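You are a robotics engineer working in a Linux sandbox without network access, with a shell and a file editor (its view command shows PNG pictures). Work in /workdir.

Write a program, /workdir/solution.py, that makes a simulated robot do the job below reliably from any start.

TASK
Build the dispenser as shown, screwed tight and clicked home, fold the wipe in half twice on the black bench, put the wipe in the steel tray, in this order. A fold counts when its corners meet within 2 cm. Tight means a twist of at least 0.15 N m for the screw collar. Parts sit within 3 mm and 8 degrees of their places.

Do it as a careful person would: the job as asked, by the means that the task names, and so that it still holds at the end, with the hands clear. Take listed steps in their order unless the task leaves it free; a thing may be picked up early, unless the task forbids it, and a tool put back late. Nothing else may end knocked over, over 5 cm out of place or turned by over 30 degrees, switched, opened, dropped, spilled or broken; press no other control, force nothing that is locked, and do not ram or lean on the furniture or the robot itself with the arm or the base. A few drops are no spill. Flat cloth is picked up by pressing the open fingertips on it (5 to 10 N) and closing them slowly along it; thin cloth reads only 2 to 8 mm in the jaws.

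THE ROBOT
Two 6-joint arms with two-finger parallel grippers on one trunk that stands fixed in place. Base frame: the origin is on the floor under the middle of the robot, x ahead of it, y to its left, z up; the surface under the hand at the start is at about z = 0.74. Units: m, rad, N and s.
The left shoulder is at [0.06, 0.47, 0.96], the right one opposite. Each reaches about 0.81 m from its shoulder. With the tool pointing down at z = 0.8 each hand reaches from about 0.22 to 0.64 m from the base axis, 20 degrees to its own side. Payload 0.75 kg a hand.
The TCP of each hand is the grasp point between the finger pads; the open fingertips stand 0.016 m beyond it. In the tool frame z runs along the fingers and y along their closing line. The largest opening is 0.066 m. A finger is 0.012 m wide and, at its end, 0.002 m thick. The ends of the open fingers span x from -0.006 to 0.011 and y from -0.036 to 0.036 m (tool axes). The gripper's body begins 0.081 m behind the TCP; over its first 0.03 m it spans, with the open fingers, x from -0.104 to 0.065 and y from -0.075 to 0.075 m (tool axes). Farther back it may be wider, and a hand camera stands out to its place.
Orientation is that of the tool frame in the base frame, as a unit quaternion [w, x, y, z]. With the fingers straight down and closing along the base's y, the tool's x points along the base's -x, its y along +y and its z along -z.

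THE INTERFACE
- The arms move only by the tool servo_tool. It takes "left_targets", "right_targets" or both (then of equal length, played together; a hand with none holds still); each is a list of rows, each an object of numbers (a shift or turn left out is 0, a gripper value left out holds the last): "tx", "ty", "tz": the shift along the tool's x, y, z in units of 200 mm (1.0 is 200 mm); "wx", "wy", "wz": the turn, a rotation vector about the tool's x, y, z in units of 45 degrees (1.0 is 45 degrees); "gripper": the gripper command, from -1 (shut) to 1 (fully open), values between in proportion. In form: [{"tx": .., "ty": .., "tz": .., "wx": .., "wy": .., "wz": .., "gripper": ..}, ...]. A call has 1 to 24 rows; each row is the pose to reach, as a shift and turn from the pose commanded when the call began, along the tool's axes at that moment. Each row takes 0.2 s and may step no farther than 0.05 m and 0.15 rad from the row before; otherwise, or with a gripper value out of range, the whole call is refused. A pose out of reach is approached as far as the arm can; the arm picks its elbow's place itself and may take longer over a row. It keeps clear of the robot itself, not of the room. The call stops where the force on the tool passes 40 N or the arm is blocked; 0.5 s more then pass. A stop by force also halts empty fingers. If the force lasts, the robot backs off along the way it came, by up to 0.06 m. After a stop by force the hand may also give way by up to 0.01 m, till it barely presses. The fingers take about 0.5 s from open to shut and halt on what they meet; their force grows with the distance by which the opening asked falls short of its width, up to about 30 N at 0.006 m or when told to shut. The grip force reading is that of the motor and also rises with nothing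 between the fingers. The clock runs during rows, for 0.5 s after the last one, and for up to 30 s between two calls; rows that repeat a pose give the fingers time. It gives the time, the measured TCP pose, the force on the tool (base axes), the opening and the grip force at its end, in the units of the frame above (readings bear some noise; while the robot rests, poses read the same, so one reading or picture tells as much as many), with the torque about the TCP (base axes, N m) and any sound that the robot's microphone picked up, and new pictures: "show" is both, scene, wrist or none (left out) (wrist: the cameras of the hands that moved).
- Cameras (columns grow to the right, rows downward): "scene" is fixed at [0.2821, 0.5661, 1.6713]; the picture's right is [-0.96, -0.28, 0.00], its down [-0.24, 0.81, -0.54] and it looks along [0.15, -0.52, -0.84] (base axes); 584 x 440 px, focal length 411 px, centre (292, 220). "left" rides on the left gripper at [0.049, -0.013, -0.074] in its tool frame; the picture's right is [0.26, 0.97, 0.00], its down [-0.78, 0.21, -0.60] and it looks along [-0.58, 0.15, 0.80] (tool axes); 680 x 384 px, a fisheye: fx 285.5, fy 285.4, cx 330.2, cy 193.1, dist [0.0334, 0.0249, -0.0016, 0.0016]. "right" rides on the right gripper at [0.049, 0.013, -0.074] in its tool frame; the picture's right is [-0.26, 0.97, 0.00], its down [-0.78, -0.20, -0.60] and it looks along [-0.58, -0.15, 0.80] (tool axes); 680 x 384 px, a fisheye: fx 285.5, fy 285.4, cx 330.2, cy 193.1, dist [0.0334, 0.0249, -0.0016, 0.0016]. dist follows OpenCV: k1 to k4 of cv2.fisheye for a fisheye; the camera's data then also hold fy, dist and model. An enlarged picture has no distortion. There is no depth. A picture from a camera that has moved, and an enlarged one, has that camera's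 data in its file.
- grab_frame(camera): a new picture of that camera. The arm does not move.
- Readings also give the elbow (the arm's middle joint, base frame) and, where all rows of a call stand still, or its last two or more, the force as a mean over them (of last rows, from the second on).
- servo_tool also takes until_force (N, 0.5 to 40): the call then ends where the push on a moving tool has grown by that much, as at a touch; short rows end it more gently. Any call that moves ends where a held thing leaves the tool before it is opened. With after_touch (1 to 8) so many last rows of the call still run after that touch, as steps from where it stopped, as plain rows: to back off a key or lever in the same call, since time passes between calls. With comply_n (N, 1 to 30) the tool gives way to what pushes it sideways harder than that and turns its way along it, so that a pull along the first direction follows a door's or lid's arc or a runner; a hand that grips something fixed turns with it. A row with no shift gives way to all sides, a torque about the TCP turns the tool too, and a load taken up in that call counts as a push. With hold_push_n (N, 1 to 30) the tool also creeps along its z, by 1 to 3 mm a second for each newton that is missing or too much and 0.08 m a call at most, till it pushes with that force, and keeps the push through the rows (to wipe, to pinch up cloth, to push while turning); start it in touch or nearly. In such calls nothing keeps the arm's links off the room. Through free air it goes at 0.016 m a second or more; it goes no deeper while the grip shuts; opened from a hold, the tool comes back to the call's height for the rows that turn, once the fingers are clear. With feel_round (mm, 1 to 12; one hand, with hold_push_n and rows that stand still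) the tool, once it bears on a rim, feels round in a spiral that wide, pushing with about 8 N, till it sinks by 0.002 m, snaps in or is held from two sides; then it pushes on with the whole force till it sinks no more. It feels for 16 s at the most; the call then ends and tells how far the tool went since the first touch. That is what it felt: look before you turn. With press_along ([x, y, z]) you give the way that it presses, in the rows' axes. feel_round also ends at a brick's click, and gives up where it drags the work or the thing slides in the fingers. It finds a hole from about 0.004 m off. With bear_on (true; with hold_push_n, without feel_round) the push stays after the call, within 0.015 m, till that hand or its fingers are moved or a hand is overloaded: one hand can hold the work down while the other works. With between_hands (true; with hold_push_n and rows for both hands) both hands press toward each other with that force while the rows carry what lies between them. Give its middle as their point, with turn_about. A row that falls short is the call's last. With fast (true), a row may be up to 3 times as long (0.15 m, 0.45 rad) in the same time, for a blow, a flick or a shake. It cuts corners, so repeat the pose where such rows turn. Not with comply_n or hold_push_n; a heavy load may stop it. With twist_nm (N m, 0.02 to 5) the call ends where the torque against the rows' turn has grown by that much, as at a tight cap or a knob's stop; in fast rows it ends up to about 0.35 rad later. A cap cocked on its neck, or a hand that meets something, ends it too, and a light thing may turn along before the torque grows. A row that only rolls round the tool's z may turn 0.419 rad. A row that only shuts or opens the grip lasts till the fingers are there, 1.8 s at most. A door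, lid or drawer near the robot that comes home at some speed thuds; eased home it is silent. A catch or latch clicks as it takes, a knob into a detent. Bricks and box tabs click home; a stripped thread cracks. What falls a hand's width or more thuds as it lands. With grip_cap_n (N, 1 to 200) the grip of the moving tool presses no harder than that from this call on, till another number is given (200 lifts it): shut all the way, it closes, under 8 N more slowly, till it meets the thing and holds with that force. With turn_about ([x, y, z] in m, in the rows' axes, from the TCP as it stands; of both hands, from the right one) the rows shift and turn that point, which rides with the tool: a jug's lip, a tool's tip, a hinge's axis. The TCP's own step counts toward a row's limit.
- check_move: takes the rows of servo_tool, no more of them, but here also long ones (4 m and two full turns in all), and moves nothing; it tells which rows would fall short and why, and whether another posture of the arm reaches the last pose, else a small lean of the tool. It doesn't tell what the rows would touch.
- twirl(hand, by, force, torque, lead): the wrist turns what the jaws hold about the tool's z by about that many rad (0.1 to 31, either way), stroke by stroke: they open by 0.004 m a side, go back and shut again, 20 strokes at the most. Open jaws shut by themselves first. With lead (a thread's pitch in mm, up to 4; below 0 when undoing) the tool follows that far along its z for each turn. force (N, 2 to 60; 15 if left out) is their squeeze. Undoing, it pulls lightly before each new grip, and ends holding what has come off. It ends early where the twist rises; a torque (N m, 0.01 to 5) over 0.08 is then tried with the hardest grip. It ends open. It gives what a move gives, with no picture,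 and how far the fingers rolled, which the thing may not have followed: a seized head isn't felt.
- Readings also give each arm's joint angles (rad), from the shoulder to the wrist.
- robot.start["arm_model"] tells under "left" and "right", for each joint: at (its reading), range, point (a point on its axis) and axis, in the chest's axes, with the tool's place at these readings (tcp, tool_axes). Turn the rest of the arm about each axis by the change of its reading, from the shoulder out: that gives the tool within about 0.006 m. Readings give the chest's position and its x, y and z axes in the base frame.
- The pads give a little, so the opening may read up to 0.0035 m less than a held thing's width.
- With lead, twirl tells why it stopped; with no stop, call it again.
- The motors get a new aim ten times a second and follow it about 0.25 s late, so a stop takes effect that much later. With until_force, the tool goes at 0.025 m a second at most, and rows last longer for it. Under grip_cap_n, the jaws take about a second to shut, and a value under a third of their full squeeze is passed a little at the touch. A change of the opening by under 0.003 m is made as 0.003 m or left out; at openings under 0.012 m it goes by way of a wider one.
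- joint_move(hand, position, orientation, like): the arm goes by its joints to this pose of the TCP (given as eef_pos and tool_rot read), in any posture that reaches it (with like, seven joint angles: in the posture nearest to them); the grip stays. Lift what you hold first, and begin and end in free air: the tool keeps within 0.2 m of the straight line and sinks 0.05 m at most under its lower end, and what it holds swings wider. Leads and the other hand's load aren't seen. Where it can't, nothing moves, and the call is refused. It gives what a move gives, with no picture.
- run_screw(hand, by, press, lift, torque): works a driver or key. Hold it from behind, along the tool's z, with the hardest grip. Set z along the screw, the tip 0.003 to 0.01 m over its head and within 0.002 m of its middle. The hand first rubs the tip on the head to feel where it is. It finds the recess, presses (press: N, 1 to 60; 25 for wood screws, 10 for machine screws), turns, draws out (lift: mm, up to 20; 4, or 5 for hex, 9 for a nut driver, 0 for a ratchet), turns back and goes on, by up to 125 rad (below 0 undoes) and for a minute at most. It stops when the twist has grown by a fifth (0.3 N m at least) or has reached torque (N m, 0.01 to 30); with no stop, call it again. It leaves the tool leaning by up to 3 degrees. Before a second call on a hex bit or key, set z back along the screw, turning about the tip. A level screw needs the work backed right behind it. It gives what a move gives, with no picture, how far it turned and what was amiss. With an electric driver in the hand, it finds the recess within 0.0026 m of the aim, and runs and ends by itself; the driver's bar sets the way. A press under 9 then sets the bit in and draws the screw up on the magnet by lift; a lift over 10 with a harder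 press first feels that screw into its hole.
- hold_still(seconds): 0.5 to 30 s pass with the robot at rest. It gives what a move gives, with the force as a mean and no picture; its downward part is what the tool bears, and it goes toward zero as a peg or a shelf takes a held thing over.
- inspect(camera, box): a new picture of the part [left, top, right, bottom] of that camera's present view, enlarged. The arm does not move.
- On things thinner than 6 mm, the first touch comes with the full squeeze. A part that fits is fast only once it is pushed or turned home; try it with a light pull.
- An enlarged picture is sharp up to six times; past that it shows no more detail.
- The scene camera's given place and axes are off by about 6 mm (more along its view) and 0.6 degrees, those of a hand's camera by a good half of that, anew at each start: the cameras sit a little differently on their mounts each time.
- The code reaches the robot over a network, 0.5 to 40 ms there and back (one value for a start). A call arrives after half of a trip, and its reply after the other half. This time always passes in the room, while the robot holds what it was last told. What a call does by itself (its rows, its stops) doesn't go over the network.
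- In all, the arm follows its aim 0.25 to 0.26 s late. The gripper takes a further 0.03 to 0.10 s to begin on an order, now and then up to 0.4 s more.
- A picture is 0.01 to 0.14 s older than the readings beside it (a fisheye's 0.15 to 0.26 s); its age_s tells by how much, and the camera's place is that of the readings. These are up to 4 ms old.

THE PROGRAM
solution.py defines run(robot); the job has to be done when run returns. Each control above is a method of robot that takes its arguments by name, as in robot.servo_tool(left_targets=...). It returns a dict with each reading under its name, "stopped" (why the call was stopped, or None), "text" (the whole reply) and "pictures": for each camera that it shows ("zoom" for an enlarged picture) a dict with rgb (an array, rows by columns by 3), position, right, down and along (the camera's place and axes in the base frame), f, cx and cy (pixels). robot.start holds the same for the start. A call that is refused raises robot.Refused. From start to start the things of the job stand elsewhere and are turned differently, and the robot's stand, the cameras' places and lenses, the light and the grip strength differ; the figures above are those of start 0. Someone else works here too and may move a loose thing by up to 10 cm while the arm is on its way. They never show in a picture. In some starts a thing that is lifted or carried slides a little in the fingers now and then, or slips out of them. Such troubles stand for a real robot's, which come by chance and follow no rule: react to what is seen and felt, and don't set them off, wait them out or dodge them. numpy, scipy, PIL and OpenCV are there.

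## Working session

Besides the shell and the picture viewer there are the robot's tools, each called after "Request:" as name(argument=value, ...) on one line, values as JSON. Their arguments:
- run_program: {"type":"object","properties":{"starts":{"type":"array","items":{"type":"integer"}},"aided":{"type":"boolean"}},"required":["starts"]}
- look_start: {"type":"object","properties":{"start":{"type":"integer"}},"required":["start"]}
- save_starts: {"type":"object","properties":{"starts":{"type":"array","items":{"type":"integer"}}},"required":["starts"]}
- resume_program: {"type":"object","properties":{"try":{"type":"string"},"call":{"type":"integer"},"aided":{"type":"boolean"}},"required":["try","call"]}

Start 0 reads:
clock: 0.0
left_eef_pos: [0.3729, 0.2495, 1.0642]
left_tool_rot: [-0.009, 0.001, 1.0, 0.006]
left_contact_force: [-0.5, 1.0, -0.7]
left_ft_torque: [0.01, -0.01, -0.01]
left_grip_width: 0.0659
left_gripper_force: 0.0
left_joint angles: [0.614, 0.094, 0.0, 1.44, 0.0, 1.63, 0.613]
left_elbow: [0.1319, 0.42, 1.253]
right_eef_pos: [0.3409, -0.0881, 0.9904]
right_tool_rot: [-0.007, -0.003, 1.0, -0.009]
right_contact_force: [-0.1, -0.5, -0.3]
right_ft_torque: [-0.01, -0.04, 0.0]
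right_grip_width: 0.0659
right_gripper_force: 0.0
right_joint angles: [0.935, 0.429, 0.0, 1.201, 0.0, 1.534, 0.93]
right_elbow: [0.1661, -0.3258, 1.2078]
chest position: [0.0002, 0.0, 0.9599]
chest axes: [[1.0, 0.0, 0.0], [0.0, 1.0, 0.0], [0.0, 0.0, 1.0]]
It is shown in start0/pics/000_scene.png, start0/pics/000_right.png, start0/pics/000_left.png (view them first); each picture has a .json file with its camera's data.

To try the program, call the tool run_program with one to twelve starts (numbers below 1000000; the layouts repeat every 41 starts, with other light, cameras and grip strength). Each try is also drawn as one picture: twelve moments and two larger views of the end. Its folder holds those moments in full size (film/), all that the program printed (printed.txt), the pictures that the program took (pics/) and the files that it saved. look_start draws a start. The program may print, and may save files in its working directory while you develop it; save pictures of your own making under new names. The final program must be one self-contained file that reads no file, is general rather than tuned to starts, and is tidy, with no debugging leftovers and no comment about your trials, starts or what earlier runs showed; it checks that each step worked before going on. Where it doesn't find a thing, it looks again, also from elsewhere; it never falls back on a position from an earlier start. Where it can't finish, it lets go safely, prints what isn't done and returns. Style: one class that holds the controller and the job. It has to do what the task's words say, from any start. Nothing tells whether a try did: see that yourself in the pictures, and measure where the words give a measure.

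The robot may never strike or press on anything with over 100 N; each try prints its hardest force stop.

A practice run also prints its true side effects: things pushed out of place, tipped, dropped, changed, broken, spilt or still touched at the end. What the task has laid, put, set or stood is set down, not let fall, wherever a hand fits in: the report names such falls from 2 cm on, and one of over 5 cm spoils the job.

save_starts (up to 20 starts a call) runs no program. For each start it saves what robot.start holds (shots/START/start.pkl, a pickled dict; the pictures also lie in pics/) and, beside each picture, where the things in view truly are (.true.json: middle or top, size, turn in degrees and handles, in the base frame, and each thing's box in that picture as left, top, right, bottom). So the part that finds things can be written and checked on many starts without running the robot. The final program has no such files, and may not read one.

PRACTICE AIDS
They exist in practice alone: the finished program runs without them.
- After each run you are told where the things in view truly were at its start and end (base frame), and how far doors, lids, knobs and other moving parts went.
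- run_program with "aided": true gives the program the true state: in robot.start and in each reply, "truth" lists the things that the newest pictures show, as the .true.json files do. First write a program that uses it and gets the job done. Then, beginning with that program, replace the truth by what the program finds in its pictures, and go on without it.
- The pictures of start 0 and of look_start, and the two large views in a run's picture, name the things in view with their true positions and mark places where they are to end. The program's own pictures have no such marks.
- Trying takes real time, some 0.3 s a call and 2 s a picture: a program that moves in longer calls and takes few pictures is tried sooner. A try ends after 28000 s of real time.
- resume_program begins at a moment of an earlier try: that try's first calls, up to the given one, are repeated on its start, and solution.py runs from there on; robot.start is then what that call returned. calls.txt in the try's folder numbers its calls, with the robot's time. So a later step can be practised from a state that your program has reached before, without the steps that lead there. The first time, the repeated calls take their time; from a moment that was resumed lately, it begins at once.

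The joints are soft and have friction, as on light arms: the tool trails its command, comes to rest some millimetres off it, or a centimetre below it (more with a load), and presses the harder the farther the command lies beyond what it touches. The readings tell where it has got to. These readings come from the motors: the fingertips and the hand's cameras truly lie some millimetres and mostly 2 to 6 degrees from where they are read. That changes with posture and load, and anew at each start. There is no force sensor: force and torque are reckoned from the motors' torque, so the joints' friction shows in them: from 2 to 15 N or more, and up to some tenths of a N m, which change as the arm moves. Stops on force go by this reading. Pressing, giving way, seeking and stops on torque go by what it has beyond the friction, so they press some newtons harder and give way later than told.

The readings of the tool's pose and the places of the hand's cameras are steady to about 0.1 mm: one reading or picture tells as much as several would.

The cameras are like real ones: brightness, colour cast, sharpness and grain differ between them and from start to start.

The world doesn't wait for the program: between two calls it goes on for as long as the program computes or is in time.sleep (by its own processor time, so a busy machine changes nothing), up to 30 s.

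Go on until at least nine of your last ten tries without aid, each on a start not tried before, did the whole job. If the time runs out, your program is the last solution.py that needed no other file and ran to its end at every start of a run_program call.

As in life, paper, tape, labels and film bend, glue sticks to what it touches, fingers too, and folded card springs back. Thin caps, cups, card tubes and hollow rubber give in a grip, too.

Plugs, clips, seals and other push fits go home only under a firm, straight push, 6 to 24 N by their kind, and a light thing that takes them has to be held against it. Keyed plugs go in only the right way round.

```bash
cd /workdir; ls -laR . | head -50; for f in start0/pics/*.json; do echo $f; cat $f; echo; done; nproc; free -g; python3 -V; pip list 2>/dev/null
```

```text
.:
total 16
drwxr-xr-x  4 agent agent 4096 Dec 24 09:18 .
drwxr-xr-x 22 root  root  4096 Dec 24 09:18 ..
drwxr-xr-x  2 agent agent 4096 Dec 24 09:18 pics
drwxr-xr-x  3 agent agent 4096 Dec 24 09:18 start0

./pics:
total 8
drwxr-xr-x 2 agent agent 4096 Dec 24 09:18 .
drwxr-xr-x 4 agent agent 4096 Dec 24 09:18 ..

./start0:
total 12
drwxr-xr-x 3 agent agent 4096 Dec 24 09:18 .
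drwxr-xr-x 4 agent agent 4096 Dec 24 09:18 ..
drwxr-xr-x 2 agent agent 4096 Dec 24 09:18 pics

./start0/pics:
total 1196
drwxr-xr-x 2 agent agent   4096 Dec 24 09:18 .
drwxr-xr-x 3 agent agent   4096 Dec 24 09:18 ..
-rw-r--r-- 1 agent agent    274 Jan  1  1970 000_left.json
-rw-r--r-- 1 agent agent 414704 Jan  1  1970 000_left.png
-rw-r--r-- 1 agent agent    277 Jan  1  1970 000_right.json
-rw-r--r-- 1 agent agent 385383 Jan  1  1970 000_right.png
-rw-r--r-- 1 agent agent    198 Jan  1  1970 000_scene.json
-rw-r--r-- 1 agent agent 396171 Jan  1  1970 000_scene.png
start0/pics/000_left.json
{"position": [0.3266, 0.2357, 1.1376], "right": [-0.2548, 0.9669, 0.0158], "down": [0.7858, 0.1975, 0.5861], "along": [0.5635, 0.1618, -0.8101], "f": 285.5, "cx": 330.2, "cy": 193.1, "fy": 285.4, "dist": [0.0334, 0.0249, -0.0016, 0.0016], "model": "fisheye", "age_s": 0.234}
start0/pics/000_right.json
{"position": [0.2924, -0.0725, 1.0653], "right": [0.2496, 0.9681, -0.0213], "down": [0.7841, -0.1891, 0.5911], "along": [0.5682, -0.1643, -0.8063], "f": 285.5, "cx": 330.2, "cy": 193.1, "fy": 285.4, "dist": [0.0334, 0.0249, -0.0016, 0.0016], "model": "fisheye", "age_s": 0.193}
start0/pics/000_scene.json
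{"position": [0.2821, 0.5661, 1.6713], "right": [-0.9585, -0.285, 0.0], "down": [-0.2395, 0.8056, -0.5419], "along": [0.1544, -0.5194, -0.8404], "f": 411.1, "cx": 292.0, "cy": 220.0, "age_s": 0.127}
2
               total        used        free      shared  buff/cache   available
Mem:               3           0           3           0           0           3
Swap:              0           0           0
Python 3.13.15
```

View /workdir/start0/pics/000_scene.png

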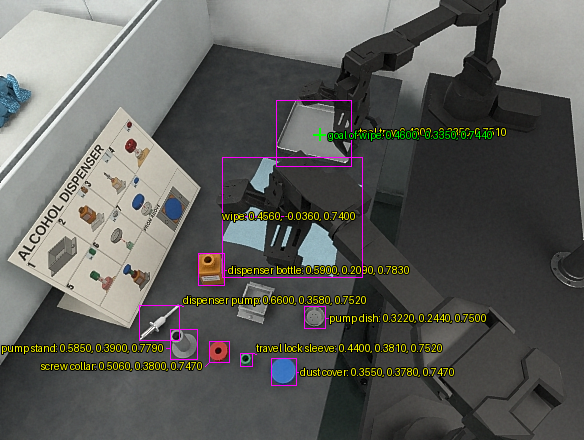

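View /workdir/start0/pics/000_right.png

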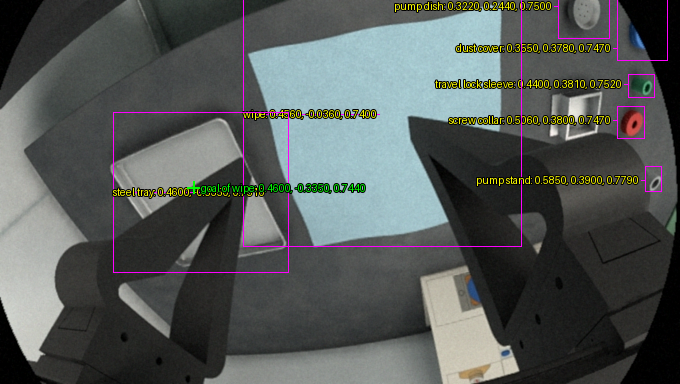

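View /workdir/start0/pics/000_left.png

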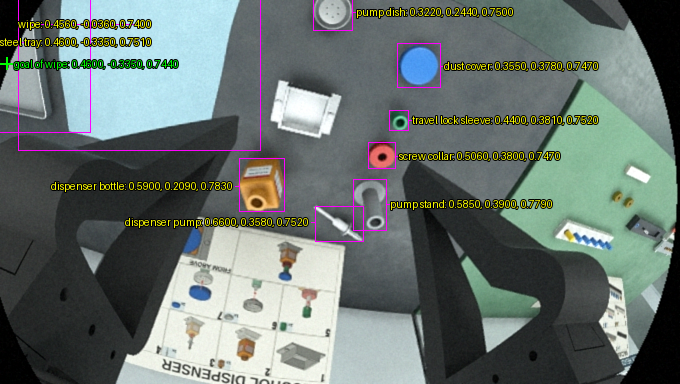

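```bash
cd /workdir; cat > solution.py <<'EOF'
import numpy as np, pickle
from PIL import Image
def run(robot):
    s = robot.start
    print({k:(v if k!='pictures' else None) for k,v in s.items()})
    boxes = {'sheet':[0,100,210,330],'s1':[10,200,110,280],'s2':[50,140,150,220],'s3':[90,100,190,180],'s4':[60,240,160,330],'s5':[100,170,200,260],
       'p1':[130,290,230,370],'p2':[200,320,310,400],'p3':[230,270,340,340],'p4':[170,235,250,295]}
    for n,b in boxes.items():
        r = robot.inspect(camera='scene', box=b)
        z = r['pictures']['zoom']
        print(n, r['text'], {k:v for k,v in z.items() if k!='rgb'}, z['rgb'].shape)
        Image.fromarray(z['rgb']).save('z_%s.png'%n)
    print(dir(robot))
EOF
```

```text
(no output)
```

Request:
run_program(starts=[0], aided=true)

```text
start 0: the program ran to its end; ended at 2 s after 10 calls; force stops 0; side effects: none; picture: runs/001_start0/film.png
truly, at the start (base frame, m): dispenser bottle middle [0.59, 0.209, 0.783], turned -68.0 degrees; dispenser pump middle [0.66, 0.358, 0.752], turned 157.0 degrees; travel lock sleeve middle [0.44, 0.381, 0.752], turned -84.0 degrees; screw collar middle [0.506, 0.38, 0.747], turned -166.0 degrees; pump dish middle [0.322, 0.244, 0.75], turned 137.0 degrees; dust cover middle [0.355, 0.378, 0.747], turned -147.0 degrees; wipe middle [0.456, -0.036, 0.74], its own corners [[0.306, 0.127, 0.741], [0.294, -0.175, 0.741], [0.597, -0.193, 0.741], [0.609, 0.11, 0.741]], 100% lying open; black bench top [0.602, 0.0, 0.74], turned -90.0 degrees; tray top [0.46, -0.335, 0.744], turned -90.0 degrees; steel tray middle [0.46, -0.335, 0.751], turned -90.0 degrees; pump stand middle [0.585, 0.39, 0.779], turned -90.0 degrees
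truly, at the end (base frame, m): dispenser bottle middle [0.59, 0.209, 0.783], turned -68.0 degrees; dispenser pump middle [0.66, 0.358, 0.752], turned 157.0 degrees; travel lock sleeve middle [0.44, 0.381, 0.752], turned -84.0 degrees; screw collar middle [0.506, 0.38, 0.747], turned -166.0 degrees; pump dish middle [0.322, 0.244, 0.75], turned 137.0 degrees; dust cover middle [0.355, 0.378, 0.747], turned -147.0 degrees; wipe middle [0.456, -0.036, 0.74], its own corners [[0.306, 0.127, 0.741], [0.294, -0.175, 0.741], [0.597, -0.193, 0.741], [0.609, 0.11, 0.741]], 100% lying open; black bench top [0.602, 0.0, 0.74], turned -90.0 degrees; tray top [0.46, -0.335, 0.744], turned -90.0 degrees; steel tray middle [0.46, -0.335, 0.751], turned -90.0 degrees; pump stand middle [0.585, 0.39, 0.779], turned -90.0 degrees
{'position': array([0.2821, 0.5661, 1.6713]), 'right': array([-0.9585, -0.285 ,  0.    ]), 'down': array([-0.2395,  0.8056, -0.5419]), 'along': array([ 0.1544, -0.5194, -0.8404]), 'f': 2261.2, 'cx': 1128.0, 'cy': 660.0, 'age_s': 0.114} (440, 584, 3)
s4 4.89 times; it has an f, cx and cy of its own {'position': array([0.2821, 0.5661, 1.6713]), 'right': array([-0.9585, -0.285 ,  0.    ]), 'down': array([-0.2395,  0.8056, -0.5419]), 'along': array([ 0.1544, -0.5194, -0.8404]), 'f': 2010.0, 'cx': 1181.8, 'cy': -97.8, 'age_s': 0.118} (440, 584, 3)
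s5 4.89 times; it has an f, cx and cy of its own {'position': array([0.2821, 0.5661, 1.6713]), 'right': array([-0.9585, -0.285 ,  0.    ]), 'down': array([-0.2395,  0.8056, -0.5419]), 'along': array([ 0.1544, -0.5194, -0.8404]), 'f': 2010.0, 'cx': 986.2, 'cy': 244.4, 'age_s': 0.131} (440, 584, 3)
p1 5.50 times; it has an f, cx and cy of its own {'position': array([0.2821, 0.5661, 1.6713]), 'right': array([-0.9585, -0.285 ,  0.    ]), 'down': array([-0.2395,  0.8056, -0.5419]), 'along': array([ 0.1544, -0.5194, -0.8404]), 'f': 2261.2, 'cx': 908.0, 'cy': -385.0, 'age_s': 0.125} (440, 584, 3)
p2 5.31 times; it has an f, cx and cy of its own {'position': array([0.2821, 0.5661, 1.6713]), 'right': array([-0.9585, -0.285 ,  0.    ]), 'down': array([-0.2395,  0.8056, -0.5419]), 'along': array([ 0.1544, -0.5194, -0.8404]), 'f': 2182.7, 'cx': 488.4, 'cy': -523.3, 'age_s': 0.128} (440, 584, 3)
p3 5.31 times; it has an f, cx and cy of its own {'position': array([0.2821, 0.5661, 1.6713]), 'right': array([-0.9585, -0.285 ,  0.    ]), 'down': array([-0.2395,  0.8056, -0.5419]), 'along': array([ 0.1544, -0.5194, -0.8404]), 'f': 2182.7, 'cx': 329.2, 'cy': -231.3, 'age_s': 0.108} (440, 584, 3)
p4 7.30 times; it has an f, cx and cy of its own {'position': array([0.2821, 0.5661, 1.6713]), 'right': array([-0.9585, -0.285 ,  0.    ]), 'down': array([-0.2395,  0.8056, -0.5419]), 'along': array([ 0.1544, -0.5194, -0.8404]), 'f': 3001.2, 'cx': 890.6, 'cy': -108.5, 'age_s': 0.112} (440, 584, 3)
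['Refused', '__class__', '__delattr__', '__dict__', '__dir__', '__doc__', '__eq__', '__firstlineno__', '__format__', '__ge__', '__getattr__', '__getattribute__', '__getstate__', '__gt__', '__hash__', '__init__', '__init_subclass__', '__le__', '__lt__', '__module__', '__ne__', '__new__', '__reduce__', '__reduce_ex__', '__repr__', '__setattr__', '__sizeof__', '__static_attributes__', '__str__', '__subclasshook__', '__weakref__', '_answer', '_n', 'start']
```

Request:
save_starts(starts=[0,1,2,3,4,5,6,7,8,9,10,11,12,13,14,15,16,17,18,19])

```text
shots/0: start.pkl, pics/000_scene.true.json, pics/000_right.true.json, pics/000_left.true.json
shots/1: start.pkl, pics/000_scene.true.json, pics/000_right.true.json, pics/000_left.true.json
shots/2: start.pkl, pics/000_scene.true.json, pics/000_right.true.json, pics/000_left.true.json
shots/3: start.pkl, pics/000_scene.true.json, pics/000_right.true.json, pics/000_left.true.json
shots/4: start.pkl, pics/000_scene.true.json, pics/000_right.true.json, pics/000_left.true.json
shots/5: start.pkl, pics/000_scene.true.json, pics/000_right.true.json, pics/000_left.true.json
shots/6: start.pkl, pics/000_scene.true.json, pics/000_right.true.json, pics/000_left.true.json
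shots/7: start.pkl, pics/000_scene.true.json, pics/000_right.true.json, pics/000_left.true.json
shots/8: start.pkl, pics/000_scene.true.json, pics/000_right.true.json, pics/000_left.true.json
shots/9: start.pkl, pics/000_scene.true.json, pics/000_right.true.json, pics/000_left.true.json
shots/10: start.pkl, pics/000_scene.true.json, pics/000_right.true.json, pics/000_left.true.json
shots/11: start.pkl, pics/000_scene.true.json, pics/000_right.true.json, pics/000_left.true.json
shots/12: start.pkl, pics/000_scene.true.json, pics/000_right.true.json, pics/000_left.true.json
shots/13: start.pkl, pics/000_scene.true.json, pics/000_right.true.json, pics/000_left.true.json
shots/14: start.pkl, pics/000_scene.true.json, pics/000_right.true.json, pics/000_left.true.json
shots/15: start.pkl, pics/000_scene.true.json, pics/000_right.true.json, pics/000_left.true.json
shots/16: start.pkl, pics/000_scene.true.json, pics/000_right.true.json, pics/000_left.true.json
shots/17: start.pkl, pics/000_scene.true.json, pics/000_right.true.json, pics/000_left.true.json
shots/18: start.pkl, pics/000_scene.true.json, pics/000_right.true.json, pics/000_left.true.json
shots/19: start.pkl, pics/000_scene.true.json, pics/000_right.true.json, pics/000_left.true.json
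```

```bash
cd /workdir; ls -R runs/001_start0 | head -60; head -c 9000 runs/001_start0/printed.txt; echo; cat shots/0/pics/000_scene.true.json; ls shots/0/pics
```

```text
runs/001_start0:
calls.txt
film
film.png
pics
printed.txt
solution.py
z_p1.png
z_p2.png
z_p3.png
z_p4.png
z_s1.png
z_s2.png
z_s3.png
z_s4.png
z_s5.png
z_sheet.png

runs/001_start0/film:
00_0s.png
01_0s.png
02_0s.png
03_0s.png
04_0s.png
05_0s.png
06_2s.png
07_2s.png
08_2s.png
09_2s.png
10_2s.png
11_2s.png

runs/001_start0/pics:
000_left.json
000_left.png
000_right.json
000_right.png
000_scene.json
000_scene.png
001_zoom.json
001_zoom.png
002_zoom.json
002_zoom.png
003_zoom.json
003_zoom.png
004_zoom.json
004_zoom.png
005_zoom.json
005_zoom.png
006_zoom.json
006_zoom.png
007_zoom.json
007_zoom.png
008_zoom.json
008_zoom.png
009_zoom.json
009_zoom.png
010_zoom.json
010_zoom.png
{'stopped': None, 'text': 'clock: 0.0\nleft_eef_pos: [0.3729, 0.2495, 1.0642]\nleft_tool_rot: [-0.009, 0.001, 1.0, 0.006]\nleft_contact_force: [-0.5, 1.0, -0.7]\nleft_ft_torque: [0.01, -0.01, -0.01]\nleft_grip_width: 0.0659\nleft_gripper_force: 0.0\nleft_joint angles: [0.614, 0.094, 0.0, 1.44, 0.0, 1.63, 0.613]\nleft_elbow: [0.1319, 0.42, 1.253]\nright_eef_pos: [0.3409, -0.0881, 0.9904]\nright_tool_rot: [-0.007, -0.003, 1.0, -0.009]\nright_contact_force: [-0.1, -0.5, -0.3]\nright_ft_torque: [-0.01, -0.04, 0.0]\nright_grip_width: 0.0659\nright_gripper_force: 0.0\nright_joint angles: [0.935, 0.429, 0.0, 1.201, 0.0, 1.534, 0.93]\nright_elbow: [0.1661, -0.3258, 1.2078]\nchest position: [0.0002, 0.0, 0.9599]\nchest axes: [[1.0, 0.0, 0.0], [0.0, 1.0, 0.0], [0.0, 0.0, 1.0]]', 'clock': 0.0, 'left_eef_pos': [0.3729, 0.2495, 1.0642], 'left_tool_rot': [-0.009, 0.001, 1.0, 0.006], 'left_contact_force': [-0.5, 1.0, -0.7], 'left_ft_torque': [0.01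, -0.01, -0.01], 'left_grip_width': 0.0659, 'left_gripper_force': 0.0, 'left_joint angles': [0.614, 0.094, 0.0, 1.44, 0.0, 1.63, 0.613], 'left_elbow': [0.1319, 0.42, 1.253], 'right_eef_pos': [0.3409, -0.0881, 0.9904], 'right_tool_rot': [-0.007, -0.003, 1.0, -0.009], 'right_contact_force': [-0.1, -0.5, -0.3], 'right_ft_torque': [-0.01, -0.04, 0.0], 'right_grip_width': 0.0659, 'right_gripper_force': 0.0, 'right_joint angles': [0.935, 0.429, 0.0, 1.201, 0.0, 1.534, 0.93], 'right_elbow': [0.1661, -0.3258, 1.2078], 'chest position': [0.0002, 0.0, 0.9599], 'chest axes': [[1.0, 0.0, 0.0], [0.0, 1.0, 0.0], [0.0, 0.0, 1.0]], 'truth': [{'name': 'dispenser bottle', 'centre': [0.59, 0.209, 0.783], 'size': [0.052, 0.052, 0.086], 'yaw': -68.0, 'tilt': 0, 'foot_top_z': [0.74, 0.826]}, {'name': 'dispenser pump', 'centre': [0.66, 0.358, 0.752], 'size': [0.029, 0.029, 0.113], 'yaw': 157.0, 'tilt': 81, 'foot_top_z': [0.726, 0.777]}, {'name': 'travel lock sleeve', 'centre': [0.44, 0.381, 0.752], 'size': [0.022, 0.022, 0.025], 'yaw': -84.0, 'tilt': 0, 'foot_top_z': [0.74, 0.765]}, {'name': 'screw collar', 'centre': [0.506, 0.38, 0.747], 'size': [0.041, 0.041, 0.014], 'yaw': -166.0, 'tilt': 0, 'foot_top_z': [0.74, 0.754]}, {'name': 'pump dish', 'centre': [0.322, 0.244, 0.75], 'size': [0.047, 0.047, 0.02], 'yaw': 137.0, 'tilt': 0, 'foot_top_z': [0.74, 0.76]}, {'name': 'dust cover', 'centre': [0.355, 0.378, 0.747], 'size': [0.054, 0.054, 0.015], 'yaw': -147.0, 'tilt': 0, 'foot_top_z': [0.74, 0.755]}, {'name': 'wipe', 'centre': [0.456, -0.036, 0.74], 'corners': [[0.294, -0.175, 0.741], [0.597, -0.193, 0.741], [0.609, 0.11, 0.741], [0.306, 0.127, 0.741]], 'top_z': 0.741, 'own_corners': [[0.306, 0.127, 0.741], [0.294, -0.175, 0.741], [0.597, -0.193, 0.741], [0.609, 0.11, 0.741]], 'lies_open': 1.0},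 {'name': 'black bench', 'top': [0.602, 0.0, 0.74], 'size': [1.32, 0.688], 'yaw': -90.0}, {'name': 'tray', 'top': [0.46, -0.335, 0.744], 'size': [0.214, 0.214], 'yaw': -90.0}, {'name': 'steel tray', 'centre': [0.46, -0.335, 0.751], 'size': [0.22, 0.22, 0.022], 'yaw': -90.0, 'tilt': 0, 'foot_top_z': [0.74, 0.762]}, {'name': 'pump stand', 'centre': [0.585, 0.39, 0.779], 'size': [0.056, 0.056, 0.079], 'yaw': -90.0, 'tilt': 0, 'foot_top_z': [0.74, 0.819]}], 'pictures': None, 'arm_model': {'left': {'at': [0.61418, 0.09442, 0.0, 1.43937, 0.00017, 1.63084, 0.61174], 'range': [[-3.05433, 3.05433], [-1.81514, 1.22173], [0.0, 0.0], [0.03491, 3.10669], [-3.05433, 3.05433], [-1.8326, 2.19911], [-3.05433, 3.05433]], 'point': [[0.06, 0.47, -0.048], [0.06, 0.47, 0.0], [0.06, 0.47, 0.0], [0.1316, 0.4195, 0.2931], [0.2949, 0.3044, 0.3005], [0.3766, 0.2468, 0.3042], [0.3746, 0.2481, 0.1995]], 'axis': [[0.0, 0.0, -1.0], [0.5763, 0.8173, 0.0], [0.0, 0.0, 0.0], [0.5763, 0.8173, 0.0], [-0.8167, 0.5759, -0.0371], [0.5763, 0.8173, -0.0002], [0.0189, -0.0131, 0.9997]], 'slides': [False, False, False, False, False, False, False], 'tcp': [0.3729, 0.2494, 0.1045], 'tool_axes': [[-0.9998, 0.0015, 0.0181], [0.0017, 0.9999, 0.013], [-0.0181, 0.0131, -0.9998]]}, 'right': {'at': [0.93619, 0.42987, 0.0, 1.20009, 0.00087, 1.53449, 0.92956], 'range': [[-3.05433, 3.05433], [-1.81514, 1.22173], [0.0, 0.0], [0.03491, 3.10669], [-3.05433, 3.05433], [-1.8326, 2.19911], [-3.05433, 3.05433]], 'point': [[0.06, -0.47, -0.0481], [0.06, -0.47, 0.0], [0.06, -0.47, 0.0], [0.1662, -0.3257, 0.2479], [0.2846, -0.1649, 0.2361], [0.3438, -0.0846, 0.2301], [0.3423, -0.0864, 0.1254]], 'axis': [[0.0, 0.0, 1.0], [-0.8053, 0.5929, 0.0], [0.0, 0.0, 0.0], [-0.8053, 0.5929, 0.0], [0.5918, 0.8039, -0.0591], [-0.8053, 0.5929, 0.0009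], [-0.0142, -0.0178, -0.9997]], 'slides': [False, False, False, False, False, False, False], 'tcp': [0.341, -0.0881, 0.0304], 'tool_axes': [[-0.9999, -0.0056, 0.0135], [-0.0058, 0.9998, -0.0178], [-0.0134, -0.0178, -0.9998]]}}}
sheet 1.91 times; it has an f, cx and cy of its own {'position': array([0.2821, 0.5661, 1.6713]), 'right': array([-0.9585, -0.285 ,  0.    ]), 'down': array([-0.2395,  0.8056, -0.5419]), 'along': array([ 0.1544, -0.5194, -0.8404]), 'f': 786.5, 'cx': 558.6, 'cy': 229.6, 'age_s': 0.11} (440, 584, 3)
s1 5.50 times; it has an f, cx and cy of its own {'position': array([0.2821, 0.5661, 1.6713]), 'right': array([-0.9585, -0.285 ,  0.    ]), 'down': array([-0.2395,  0.8056, -0.5419]), 'along': array([ 0.1544, -0.5194, -0.8404]), 'f': 2261.2, 'cx': 1568.0, 'cy': 110.0, 'age_s': 0.104} (440, 584, 3)
s2 5.50 times; it has an f, cx and cy of its own {'position': array([0.2821, 0.5661, 1.6713]), 'right': array([-0.9585, -0.285 ,  0.    ]), 'down': array([-0.2395,  0.8056, -0.5419]), 'along': array([ 0.1544, -0.5194, -0.8404]), 'f': 2261.2, 'cx': 1348.0, 'cy': 440.0, 'age_s': 0.13} (440, 584, 3)
s3 5.50 times; it has an f, cx and cy of its own {'position': array([0.2821, 0.5661, 1.6713]), 'right': array([-0.9585, -0.285 ,  0.    ]), 'down': array([-0.2395,  0.8056, -0.5419]), 'along': array([ 0.1544, -0.5194, -0.8404]), 'f': 2261.2, 'cx': 1128.0, 'cy': 660.0, 'age_s': 0.114} (440, 584, 3)
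s4 4.89 times; it has an f, cx and cy of its own {'position': array([0.2821, 0.5661, 1.6713]), 'right': array([-0.9585, -0.285 ,  0.    ]), 'down': array([-0.2395,  0.8056, -0.5419]), 'along': array([ 0.1544, -0.5194, -0.8404]), 'f': 2010.0, 'cx': 1181.8, 'cy': -97.8, 'age_s': 0.118} (440, 584, 3)
s5 4.89 times; it has an f, cx and cy of its own {'position': array([0.2821, 0.5661, 1.6713]), 'right': array([-0.9585, -0.285 ,  0.    ]), 'down': array([-0.2395,  0.8056, -0.5419]), 'along': array([ 0.1544, -0.5194, -0.8404]), 'f': 2010.0, 'cx': 986.2, 'cy': 244.4, 'age_s': 0.131} (440, 584, 3)
p1 5.50 times; it has an f, cx and cy of its own {'position': array([0.2821, 0.5661, 1.6713]), 'right': array([-0.9585, -0.285 ,  0.    ]), 'down': array([-0.2395,  0.8056, -0.5419]), 'along': array([ 0.1544, -0.5194, -0.8404]), 'f': 2261.2, 'cx': 908.0, 'cy': -385.0, 'age_s': 0.125} (440, 584, 3)
p2 5.31 times; it has an f, cx and cy of its own {'position': array([0.2821, 0.5661, 1.6713]), 'right': array([-0.9585, -0.285 ,  0.    ]), 'down': array([-0.2395,  0.8056, -0.5419]), 'along': array([ 0.1544, -0.5194, -0.8404]), 'f': 2182.7, 'cx': 488.4, 'cy': -523.3, 'age_s': 0.128} (440, 584, 3)
p3 5.31 times; it has an f, cx and cy of its own {'position': array([0.2821, 0.5661, 1.6713]), 'right': array([-0.9585, -0.285 ,  0.    ]), 'down': array([-0.2395,  0.8056, -0.5419]), 'along': array([ 0.1544, -0.5194, -0.8404]), 'f': 2182.7, 'cx': 329.2, 'cy': -231.3, 'age_s': 0.108} (440, 584, 3)
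p4 7.30 times; it has an f, cx and cy of its own {'position': array([0.2821, 0.5661, 1.6713]), 'right': array([-0.9585, -0.285 ,  0.    ]), 'down': array([-0.2395,  0.8056, -0.5419]), 'along': array([ 0.1544, -0.5194, -0.8404]), 'f': 3001.2, 'cx': 890.6, 'cy': -108.5, 'age_s': 0.112} (440, 584, 3)
['Refused', '__class__', '__delattr__', '__dict__', '__dir__', '__doc__', '__eq__', '__firstlineno__', '__format__', '__ge__', '__getattr__', '__getattribute__', '__getstate__', '__gt__', '__hash__', '__init__', '__init_subclass__', '__le__', '__lt__', '__module__', '__ne__', '__new__', '__reduce__', '__reduce_ex__', '__repr__', '__setattr__', '__sizeof__', '__static_attributes__', '__str__', '__subclasshook__', '__weakref__', '_answer', '_n', 'start']

{"time_s": 0.0, "things": [{"name": "dispenser bottle", "centre": [0.59, 0.209, 0.783], "size": [0.052, 0.052, 0.086], "yaw": -68.0, "tilt": 0, "foot_top_z": [0.74, 0.826], "box": [198, 253, 224, 285]}, {"name": "dispenser pump", "centre": [0.66, 0.358, 0.752], "size": [0.029, 0.029, 0.113], "yaw": 157.0, "tilt": 81, "foot_top_z": [0.726, 0.777], "box": [139, 305, 179, 340]}, {"name": "travel lock sleeve", "centre": [0.44, 0.381, 0.752], "size": [0.022, 0.022, 0.025], "yaw": -84.0, "tilt": 0, "foot_top_z": [0.74, 0.765], "box": [240, 353, 252, 366]}, {"name": "screw collar", "centre": [0.506, 0.38, 0.747], "size": [0.041, 0.041, 0.014], "yaw": -166.0, "tilt": 0, "foot_top_z": [0.74, 0.754], "box": [209, 341, 229, 362]}, {"name": "pump dish", "centre": [0.322, 0.244, 0.75], "size": [0.047, 0.047, 0.02], "yaw": 137.0, "tilt": 0, "foot_top_z": [0.74, 0.76], "box": [304, 306, 325, 328]}, {"name": "dust cover", "centre": [0.355, 0.378, 0.747], "size": [0.054, 0.054, 0.015], "yaw": -147.0, "tilt": 0, "foot_top_z": [0.74, 0.755], "box":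 [271, 358, 296, 385]}, {"name": "wipe", "centre": [0.456, -0.036, 0.74], "corners": [[0.294, -0.175, 0.741], [0.597, -0.193, 0.741], [0.609, 0.11, 0.741], [0.306, 0.127, 0.741]], "top_z": 0.741, "own_corners": [[0.306, 0.127, 0.741], [0.294, -0.175, 0.741], [0.597, -0.193, 0.741], [0.609, 0.11, 0.741]], "lies_open": 1.0, "box": [222, 157, 362, 277]}, {"name": "black bench", "top": [0.602, 0.0, 0.74], "size": [1.32, 0.688], "yaw": -90.0}, {"name": "tray", "top": [0.46, -0.335, 0.744], "size": [0.214, 0.214], "yaw": -90.0}, {"name": "steel tray", "centre": [0.46, -0.335, 0.751], "size": [0.22, 0.22, 0.022], "yaw": -90.0, "tilt": 0, "foot_top_z": [0.74, 0.762], "box": [276, 100, 351, 166]}, {"name": "pump stand", "centre": [0.585, 0.39, 0.779], "size": [0.056, 0.056, 0.079], "yaw": -90.0, "tilt": 0, "foot_top_z": [0.74, 0.819], "box": [170, 329, 197, 359]}]}000_left.json
000_left.png
000_left.true.json
000_right.json
000_right.png
000_right.true.json
000_scene.json
000_scene.png
000_scene.true.json
```

```bash
cd /workdir; mkdir -p tools tmp; cat > tools/mont.py <<'EOF'
import sys
from PIL import Image, ImageDraw
def mont(files, out, cols=2, scale=1.0, label=True):
    ims=[Image.open(f).convert('RGB') for f in files]
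    ims=[i.resize((int(i.width*scale),int(i.height*scale)),Image.LANCZOS) for i in ims]
    w=max(i.width for i in ims); h=max(i.height for i in ims)
    rows=(len(ims)+cols-1)//cols
    M=Image.new('RGB',(w*cols,h*rows))
    d=ImageDraw.Draw(M)
    for k,i in enumerate(ims):
        M.paste(i,((k%cols)*w,(k//cols)*h))
        if label: d.text(((k%cols)*w+3,(k//cols)*h+3),files[k][-34:],fill=(255,255,0))
    M.save(out)
if __name__=='__main__':
    mont(sys.argv[4:],sys.argv[1],int(sys.argv[2]),float(sys.argv[3]))
EOF
R=runs/001_start0; python3 tools/mont.py tmp/a.png 3 1 $R/z_sheet.png $R/z_s?.png; python3 tools/mont.py tmp/b.png 2 1 $R/z_p?.png
```

```text
(no output)
```

View /workdir/tmp/a.png

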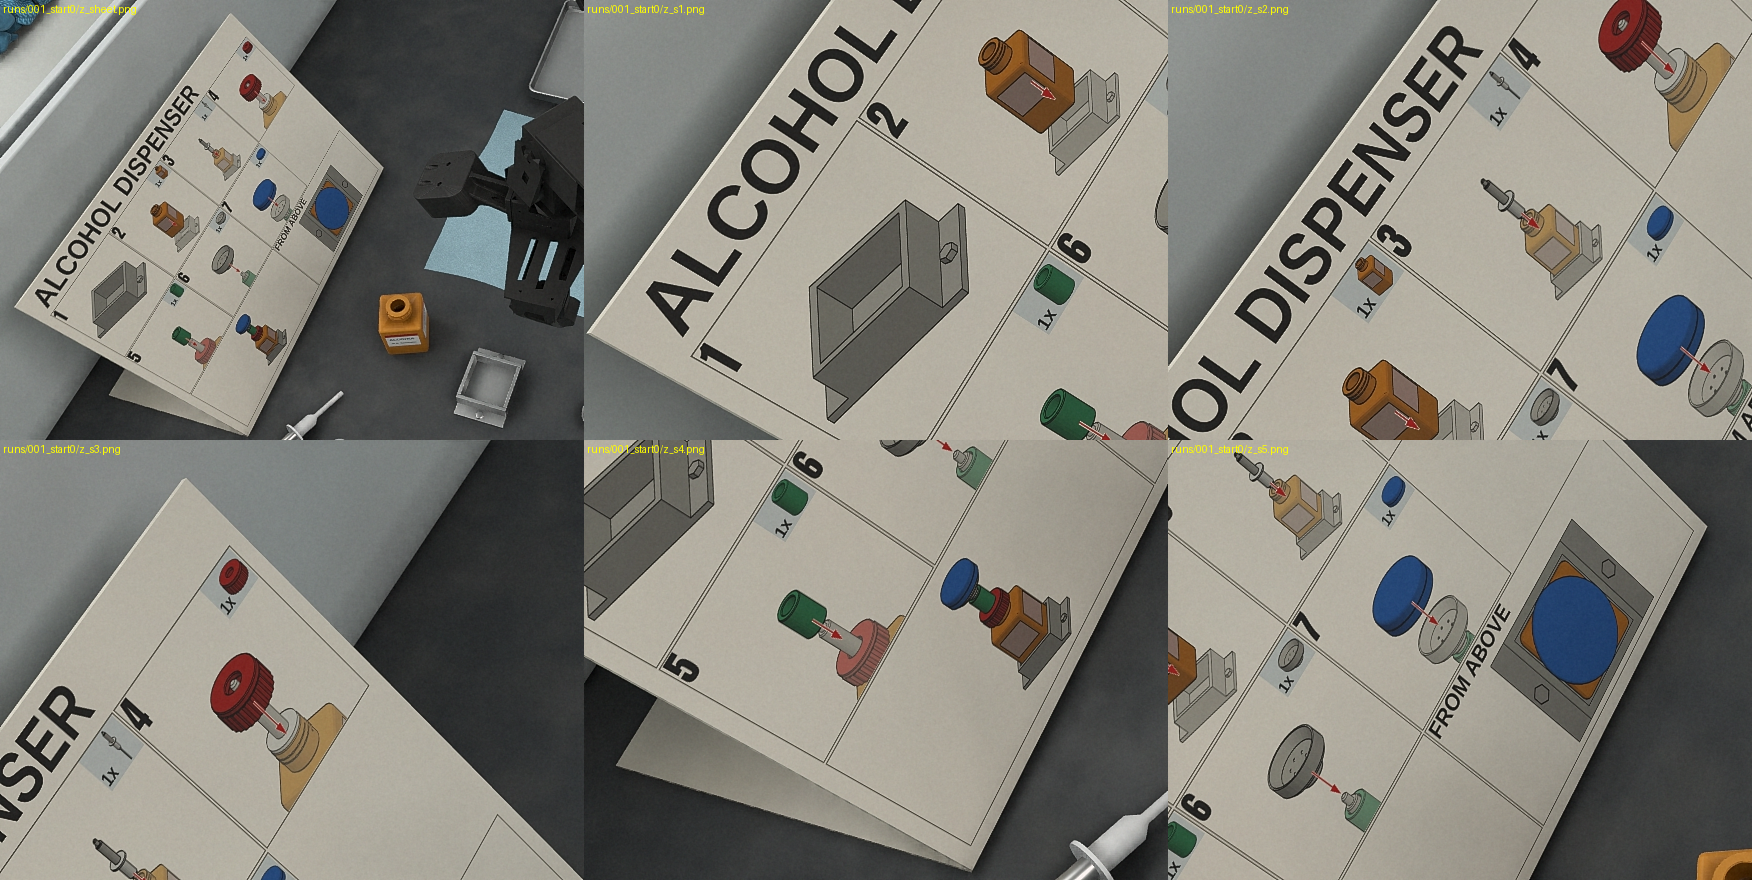

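View /workdir/tmp/b.png

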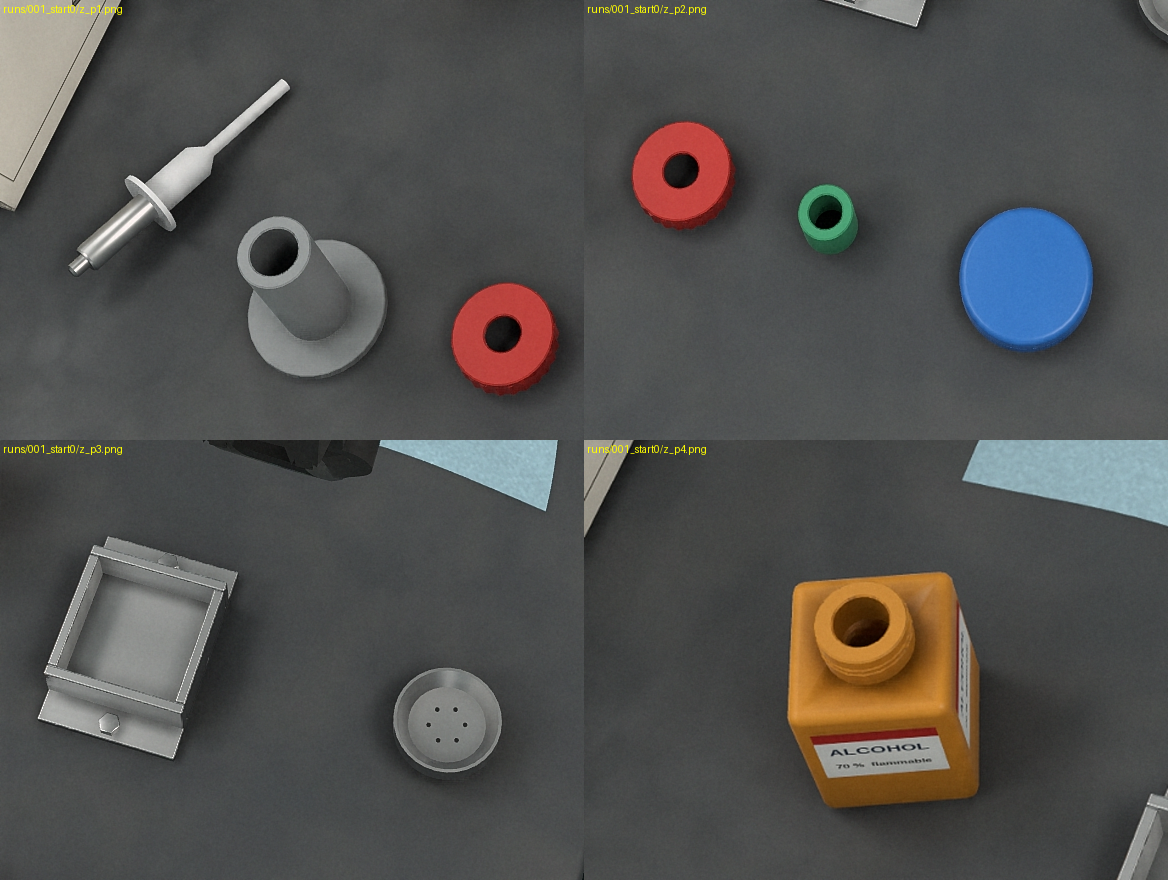

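View /workdir/runs/001_start0/film.png

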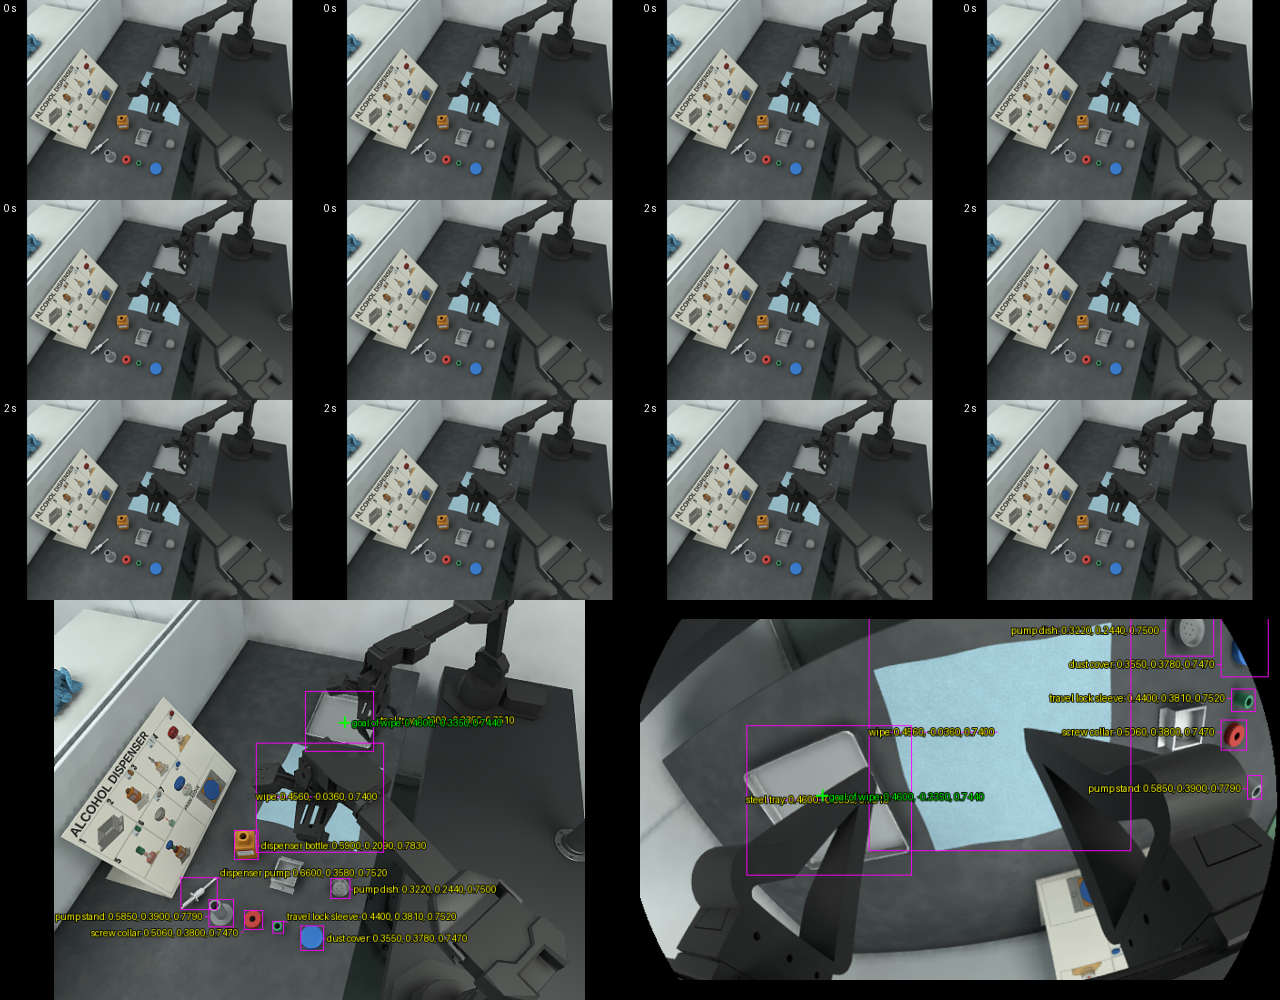

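```bash
cd /workdir; cat > tools/lay.py <<'EOF'
import json,pickle,glob,os
for s in sorted(int(os.path.basename(d)) for d in glob.glob('shots/*')):
    T={}
    for c in ['scene','left','right']:
        for t in json.load(open(f'shots/{s}/pics/000_{c}.true.json'))['things']: T[t['name']]=t
    st=pickle.load(open(f'shots/{s}/start.pkl','rb'))
    o=f'{s:2d} '
    for n,k in [('dispenser bottle','bot'),('dispenser pump','pump'),('travel lock sleeve','sl'),('screw collar','col'),('pump dish','dish'),('dust cover','cov'),('pump stand','st'),('wipe','w'),('steel tray','tr')]:
        t=T.get(n)
        if t is None: o+=f'{k} None '; continue
        o+=f"{k} {t['centre'][0]:.2f},{t['centre'][1]:.2f}"
        if k in('bot','pump','tr'): o+=f" y{t['yaw']:.0f}"
        if t.get('tilt'): o+=f" T{t['tilt']}"
        o+=' | '
    print(o, T['black bench']['top'],T['black bench']['yaw'])
EOF
python3 tools/lay.py; python3 tools/mont.py tmp/a.png 3 1 shots/{1,2,3,4,5,6,7,8,9}/pics/000_scene.png
```

```text
 0 bot 0.59,0.21 y-68 | pump 0.66,0.36 y157 T81 | sl 0.44,0.38 | col 0.51,0.38 | dish 0.32,0.24 | cov 0.35,0.38 | st 0.58,0.39 | w 0.46,-0.04 | tr 0.46,-0.34 y-90 |  [0.602, 0.0, 0.74] -90.0
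 1 bot 0.46,0.36 y-137 | pump 0.51,0.12 y75 T81 | sl 0.38,0.37 | col 0.59,0.17 | dish 0.44,0.44 | cov 0.32,0.27 | st 0.58,0.39 | w 0.44,-0.04 | tr 0.46,-0.34 y-90 |  [0.602, 0.0, 0.74] -90.0
 2 bot 0.44,0.38 y32 | pump 0.58,0.51 y17 T81 | sl 0.43,0.30 | col 0.70,0.19 | dish 0.42,0.20 | cov 0.75,0.50 | st 0.64,0.39 | w 0.50,-0.03 | tr None  [0.652, 0.0, 0.74] -90.0
 3 bot 0.49,0.41 y-89 | pump 0.34,0.50 y-64 T81 | sl 0.34,0.18 | col 0.37,0.24 | dish 0.35,0.36 | cov 0.57,0.19 | st 0.58,0.39 | w 0.49,-0.02 | tr 0.46,-0.34 y-90 |  [0.602, 0.0, 0.74] -90.0
 4 bot 0.49,0.53 y21 | pump 0.38,0.30 y-46 T81 | sl 0.38,0.53 | col 0.57,0.28 | dish 0.30,0.18 | cov 0.44,0.42 | st 0.54,0.39 | w 0.45,-0.02 | tr 0.41,-0.34 y-90 |  [0.552, 0.0, 0.74] -90.0
 5 bot 0.33,0.37 y-122 | pump 0.41,0.23 y114 T81 | sl 0.51,0.43 | col 0.55,0.35 | dish 0.59,0.23 | cov 0.53,0.53 | st 0.58,0.44 | w 0.51,0.01 | tr 0.46,-0.28 y-90 |  [0.602, 0.05, 0.74] -90.0
 6 bot 0.42,0.24 y115 | pump 0.49,0.15 y-109 T84 | sl 0.51,0.01 | col 0.53,0.30 | dish 0.37,0.34 | cov 0.56,0.17 | st 0.64,0.24 | w 0.56,-0.19 | tr None  [0.652, -0.15, 0.74] -90.0
 7 bot 0.40,0.34 y103 | pump 0.37,0.18 y-102 T81 | sl 0.32,0.35 | col 0.31,0.42 | dish 0.55,0.18 | cov 0.55,0.26 | st 0.58,0.39 | w 0.43,-0.01 | tr 0.46,-0.34 y-90 |  [0.602, 0.0, 0.74] -90.0
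 8 bot 0.32,0.52 y151 | pump 0.60,0.22 y102 T81 | sl 0.60,0.17 | col 0.31,0.22 | dish 0.62,0.35 | cov 0.41,0.45 | st 0.54,0.44 | w 0.39,0.02 | tr 0.41,-0.28 y-90 |  [0.552, 0.05, 0.74] -90.0
 9 bot 0.40,0.44 y77 | pump 0.65,0.47 y177 T81 | sl 0.37,0.29 | col 0.31,0.26 | dish 0.51,0.48 | cov 0.59,0.32 | st 0.58,0.44 | w 0.45,0.04 | tr 0.46,-0.28 y-90 |  [0.602, 0.05, 0.74] -90.0
10 bot 0.30,0.48 y58 | pump 0.44,0.23 y129 T81 | sl 0.69,0.43 | col 0.25,0.22 | dish 0.34,0.22 | cov 0.29,0.32 | st 0.54,0.44 | w 0.46,0.01 | tr 0.41,-0.28 y-90 |  [0.552, 0.05, 0.74] -90.0
11 bot 0.41,0.27 y89 | pump 0.56,0.36 y-143 T81 | sl 0.42,0.40 | col 0.26,0.33 | dish 0.33,0.08 | cov 0.33,0.22 | st 0.54,0.29 | w 0.47,-0.10 | tr 0.41,-0.43 y-90 |  [0.552, -0.1, 0.74] -90.0
12 bot 0.49,0.25 y-178 | pump 0.30,0.32 y6 T81 | sl 0.71,0.49 | col 0.39,0.55 | dish 0.48,0.53 | cov 0.36,0.46 | st 0.54,0.44 | w 0.38,0.01 | tr 0.41,-0.28 y-90 |  [0.552, 0.05, 0.74] -90.0
13 bot 0.57,0.31 y61 | pump 0.66,0.10 y50 T81 | sl 0.42,0.39 | col 0.66,0.39 | dish 0.45,0.09 | cov 0.43,0.18 | st None w 0.53,-0.13 | tr None  [0.702, -0.1, 0.74] -90.0
14 bot 0.31,0.15 y109 | pump 0.59,0.10 y-45 T81 | sl 0.46,0.38 | col 0.58,0.16 | dish 0.40,0.11 | cov 0.63,0.42 | st None w 0.51,-0.13 | tr 0.46,-0.43 y-90 |  [0.602, -0.1, 0.74] -90.0
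15 bot 0.58,0.50 y72 | pump 0.36,0.17 y-93 T81 | sl 0.40,0.31 | col 0.31,0.35 | dish 0.58,0.19 | cov 0.69,0.39 | st 0.58,0.39 | w 0.47,-0.05 | tr 0.46,-0.34 y-90 |  [0.602, 0.0, 0.74] -90.0
16 bot 0.69,0.47 y1 | pump 0.35,0.53 y19 T81 | sl 0.60,0.20 | col 0.38,0.35 | dish 0.31,0.21 | cov 0.67,0.10 | st 0.58,0.39 | w 0.48,-0.03 | tr 0.46,-0.34 y-90 |  [0.602, 0.0, 0.74] -90.0
17 bot 0.37,0.39 y78 | pump 0.51,0.17 y-178 T81 | sl 0.49,0.43 | col 0.51,0.30 | dish 0.37,0.30 | cov 0.66,0.19 | st 0.58,0.34 | w 0.47,-0.10 | tr None  [0.602, -0.05, 0.74] -90.0
18 bot 0.32,0.26 y-172 | pump 0.42,0.47 y-24 T81 | sl 0.47,0.36 | col 0.56,0.26 | dish 0.32,0.40 | cov 0.55,0.35 | st 0.54,0.44 | w 0.46,0.00 | tr 0.41,-0.28 y-90 |  [0.552, 0.05, 0.74] -90.0
19 bot 0.36,0.34 y-123 | pump 0.55,0.40 y-162 T81 | sl 0.66,0.16 | col 0.47,0.38 | dish 0.46,0.26 | cov 0.65,0.24 | st 0.64,0.39 | w 0.53,-0.06 | tr None  [0.652, 0.0, 0.74] -90.0
```

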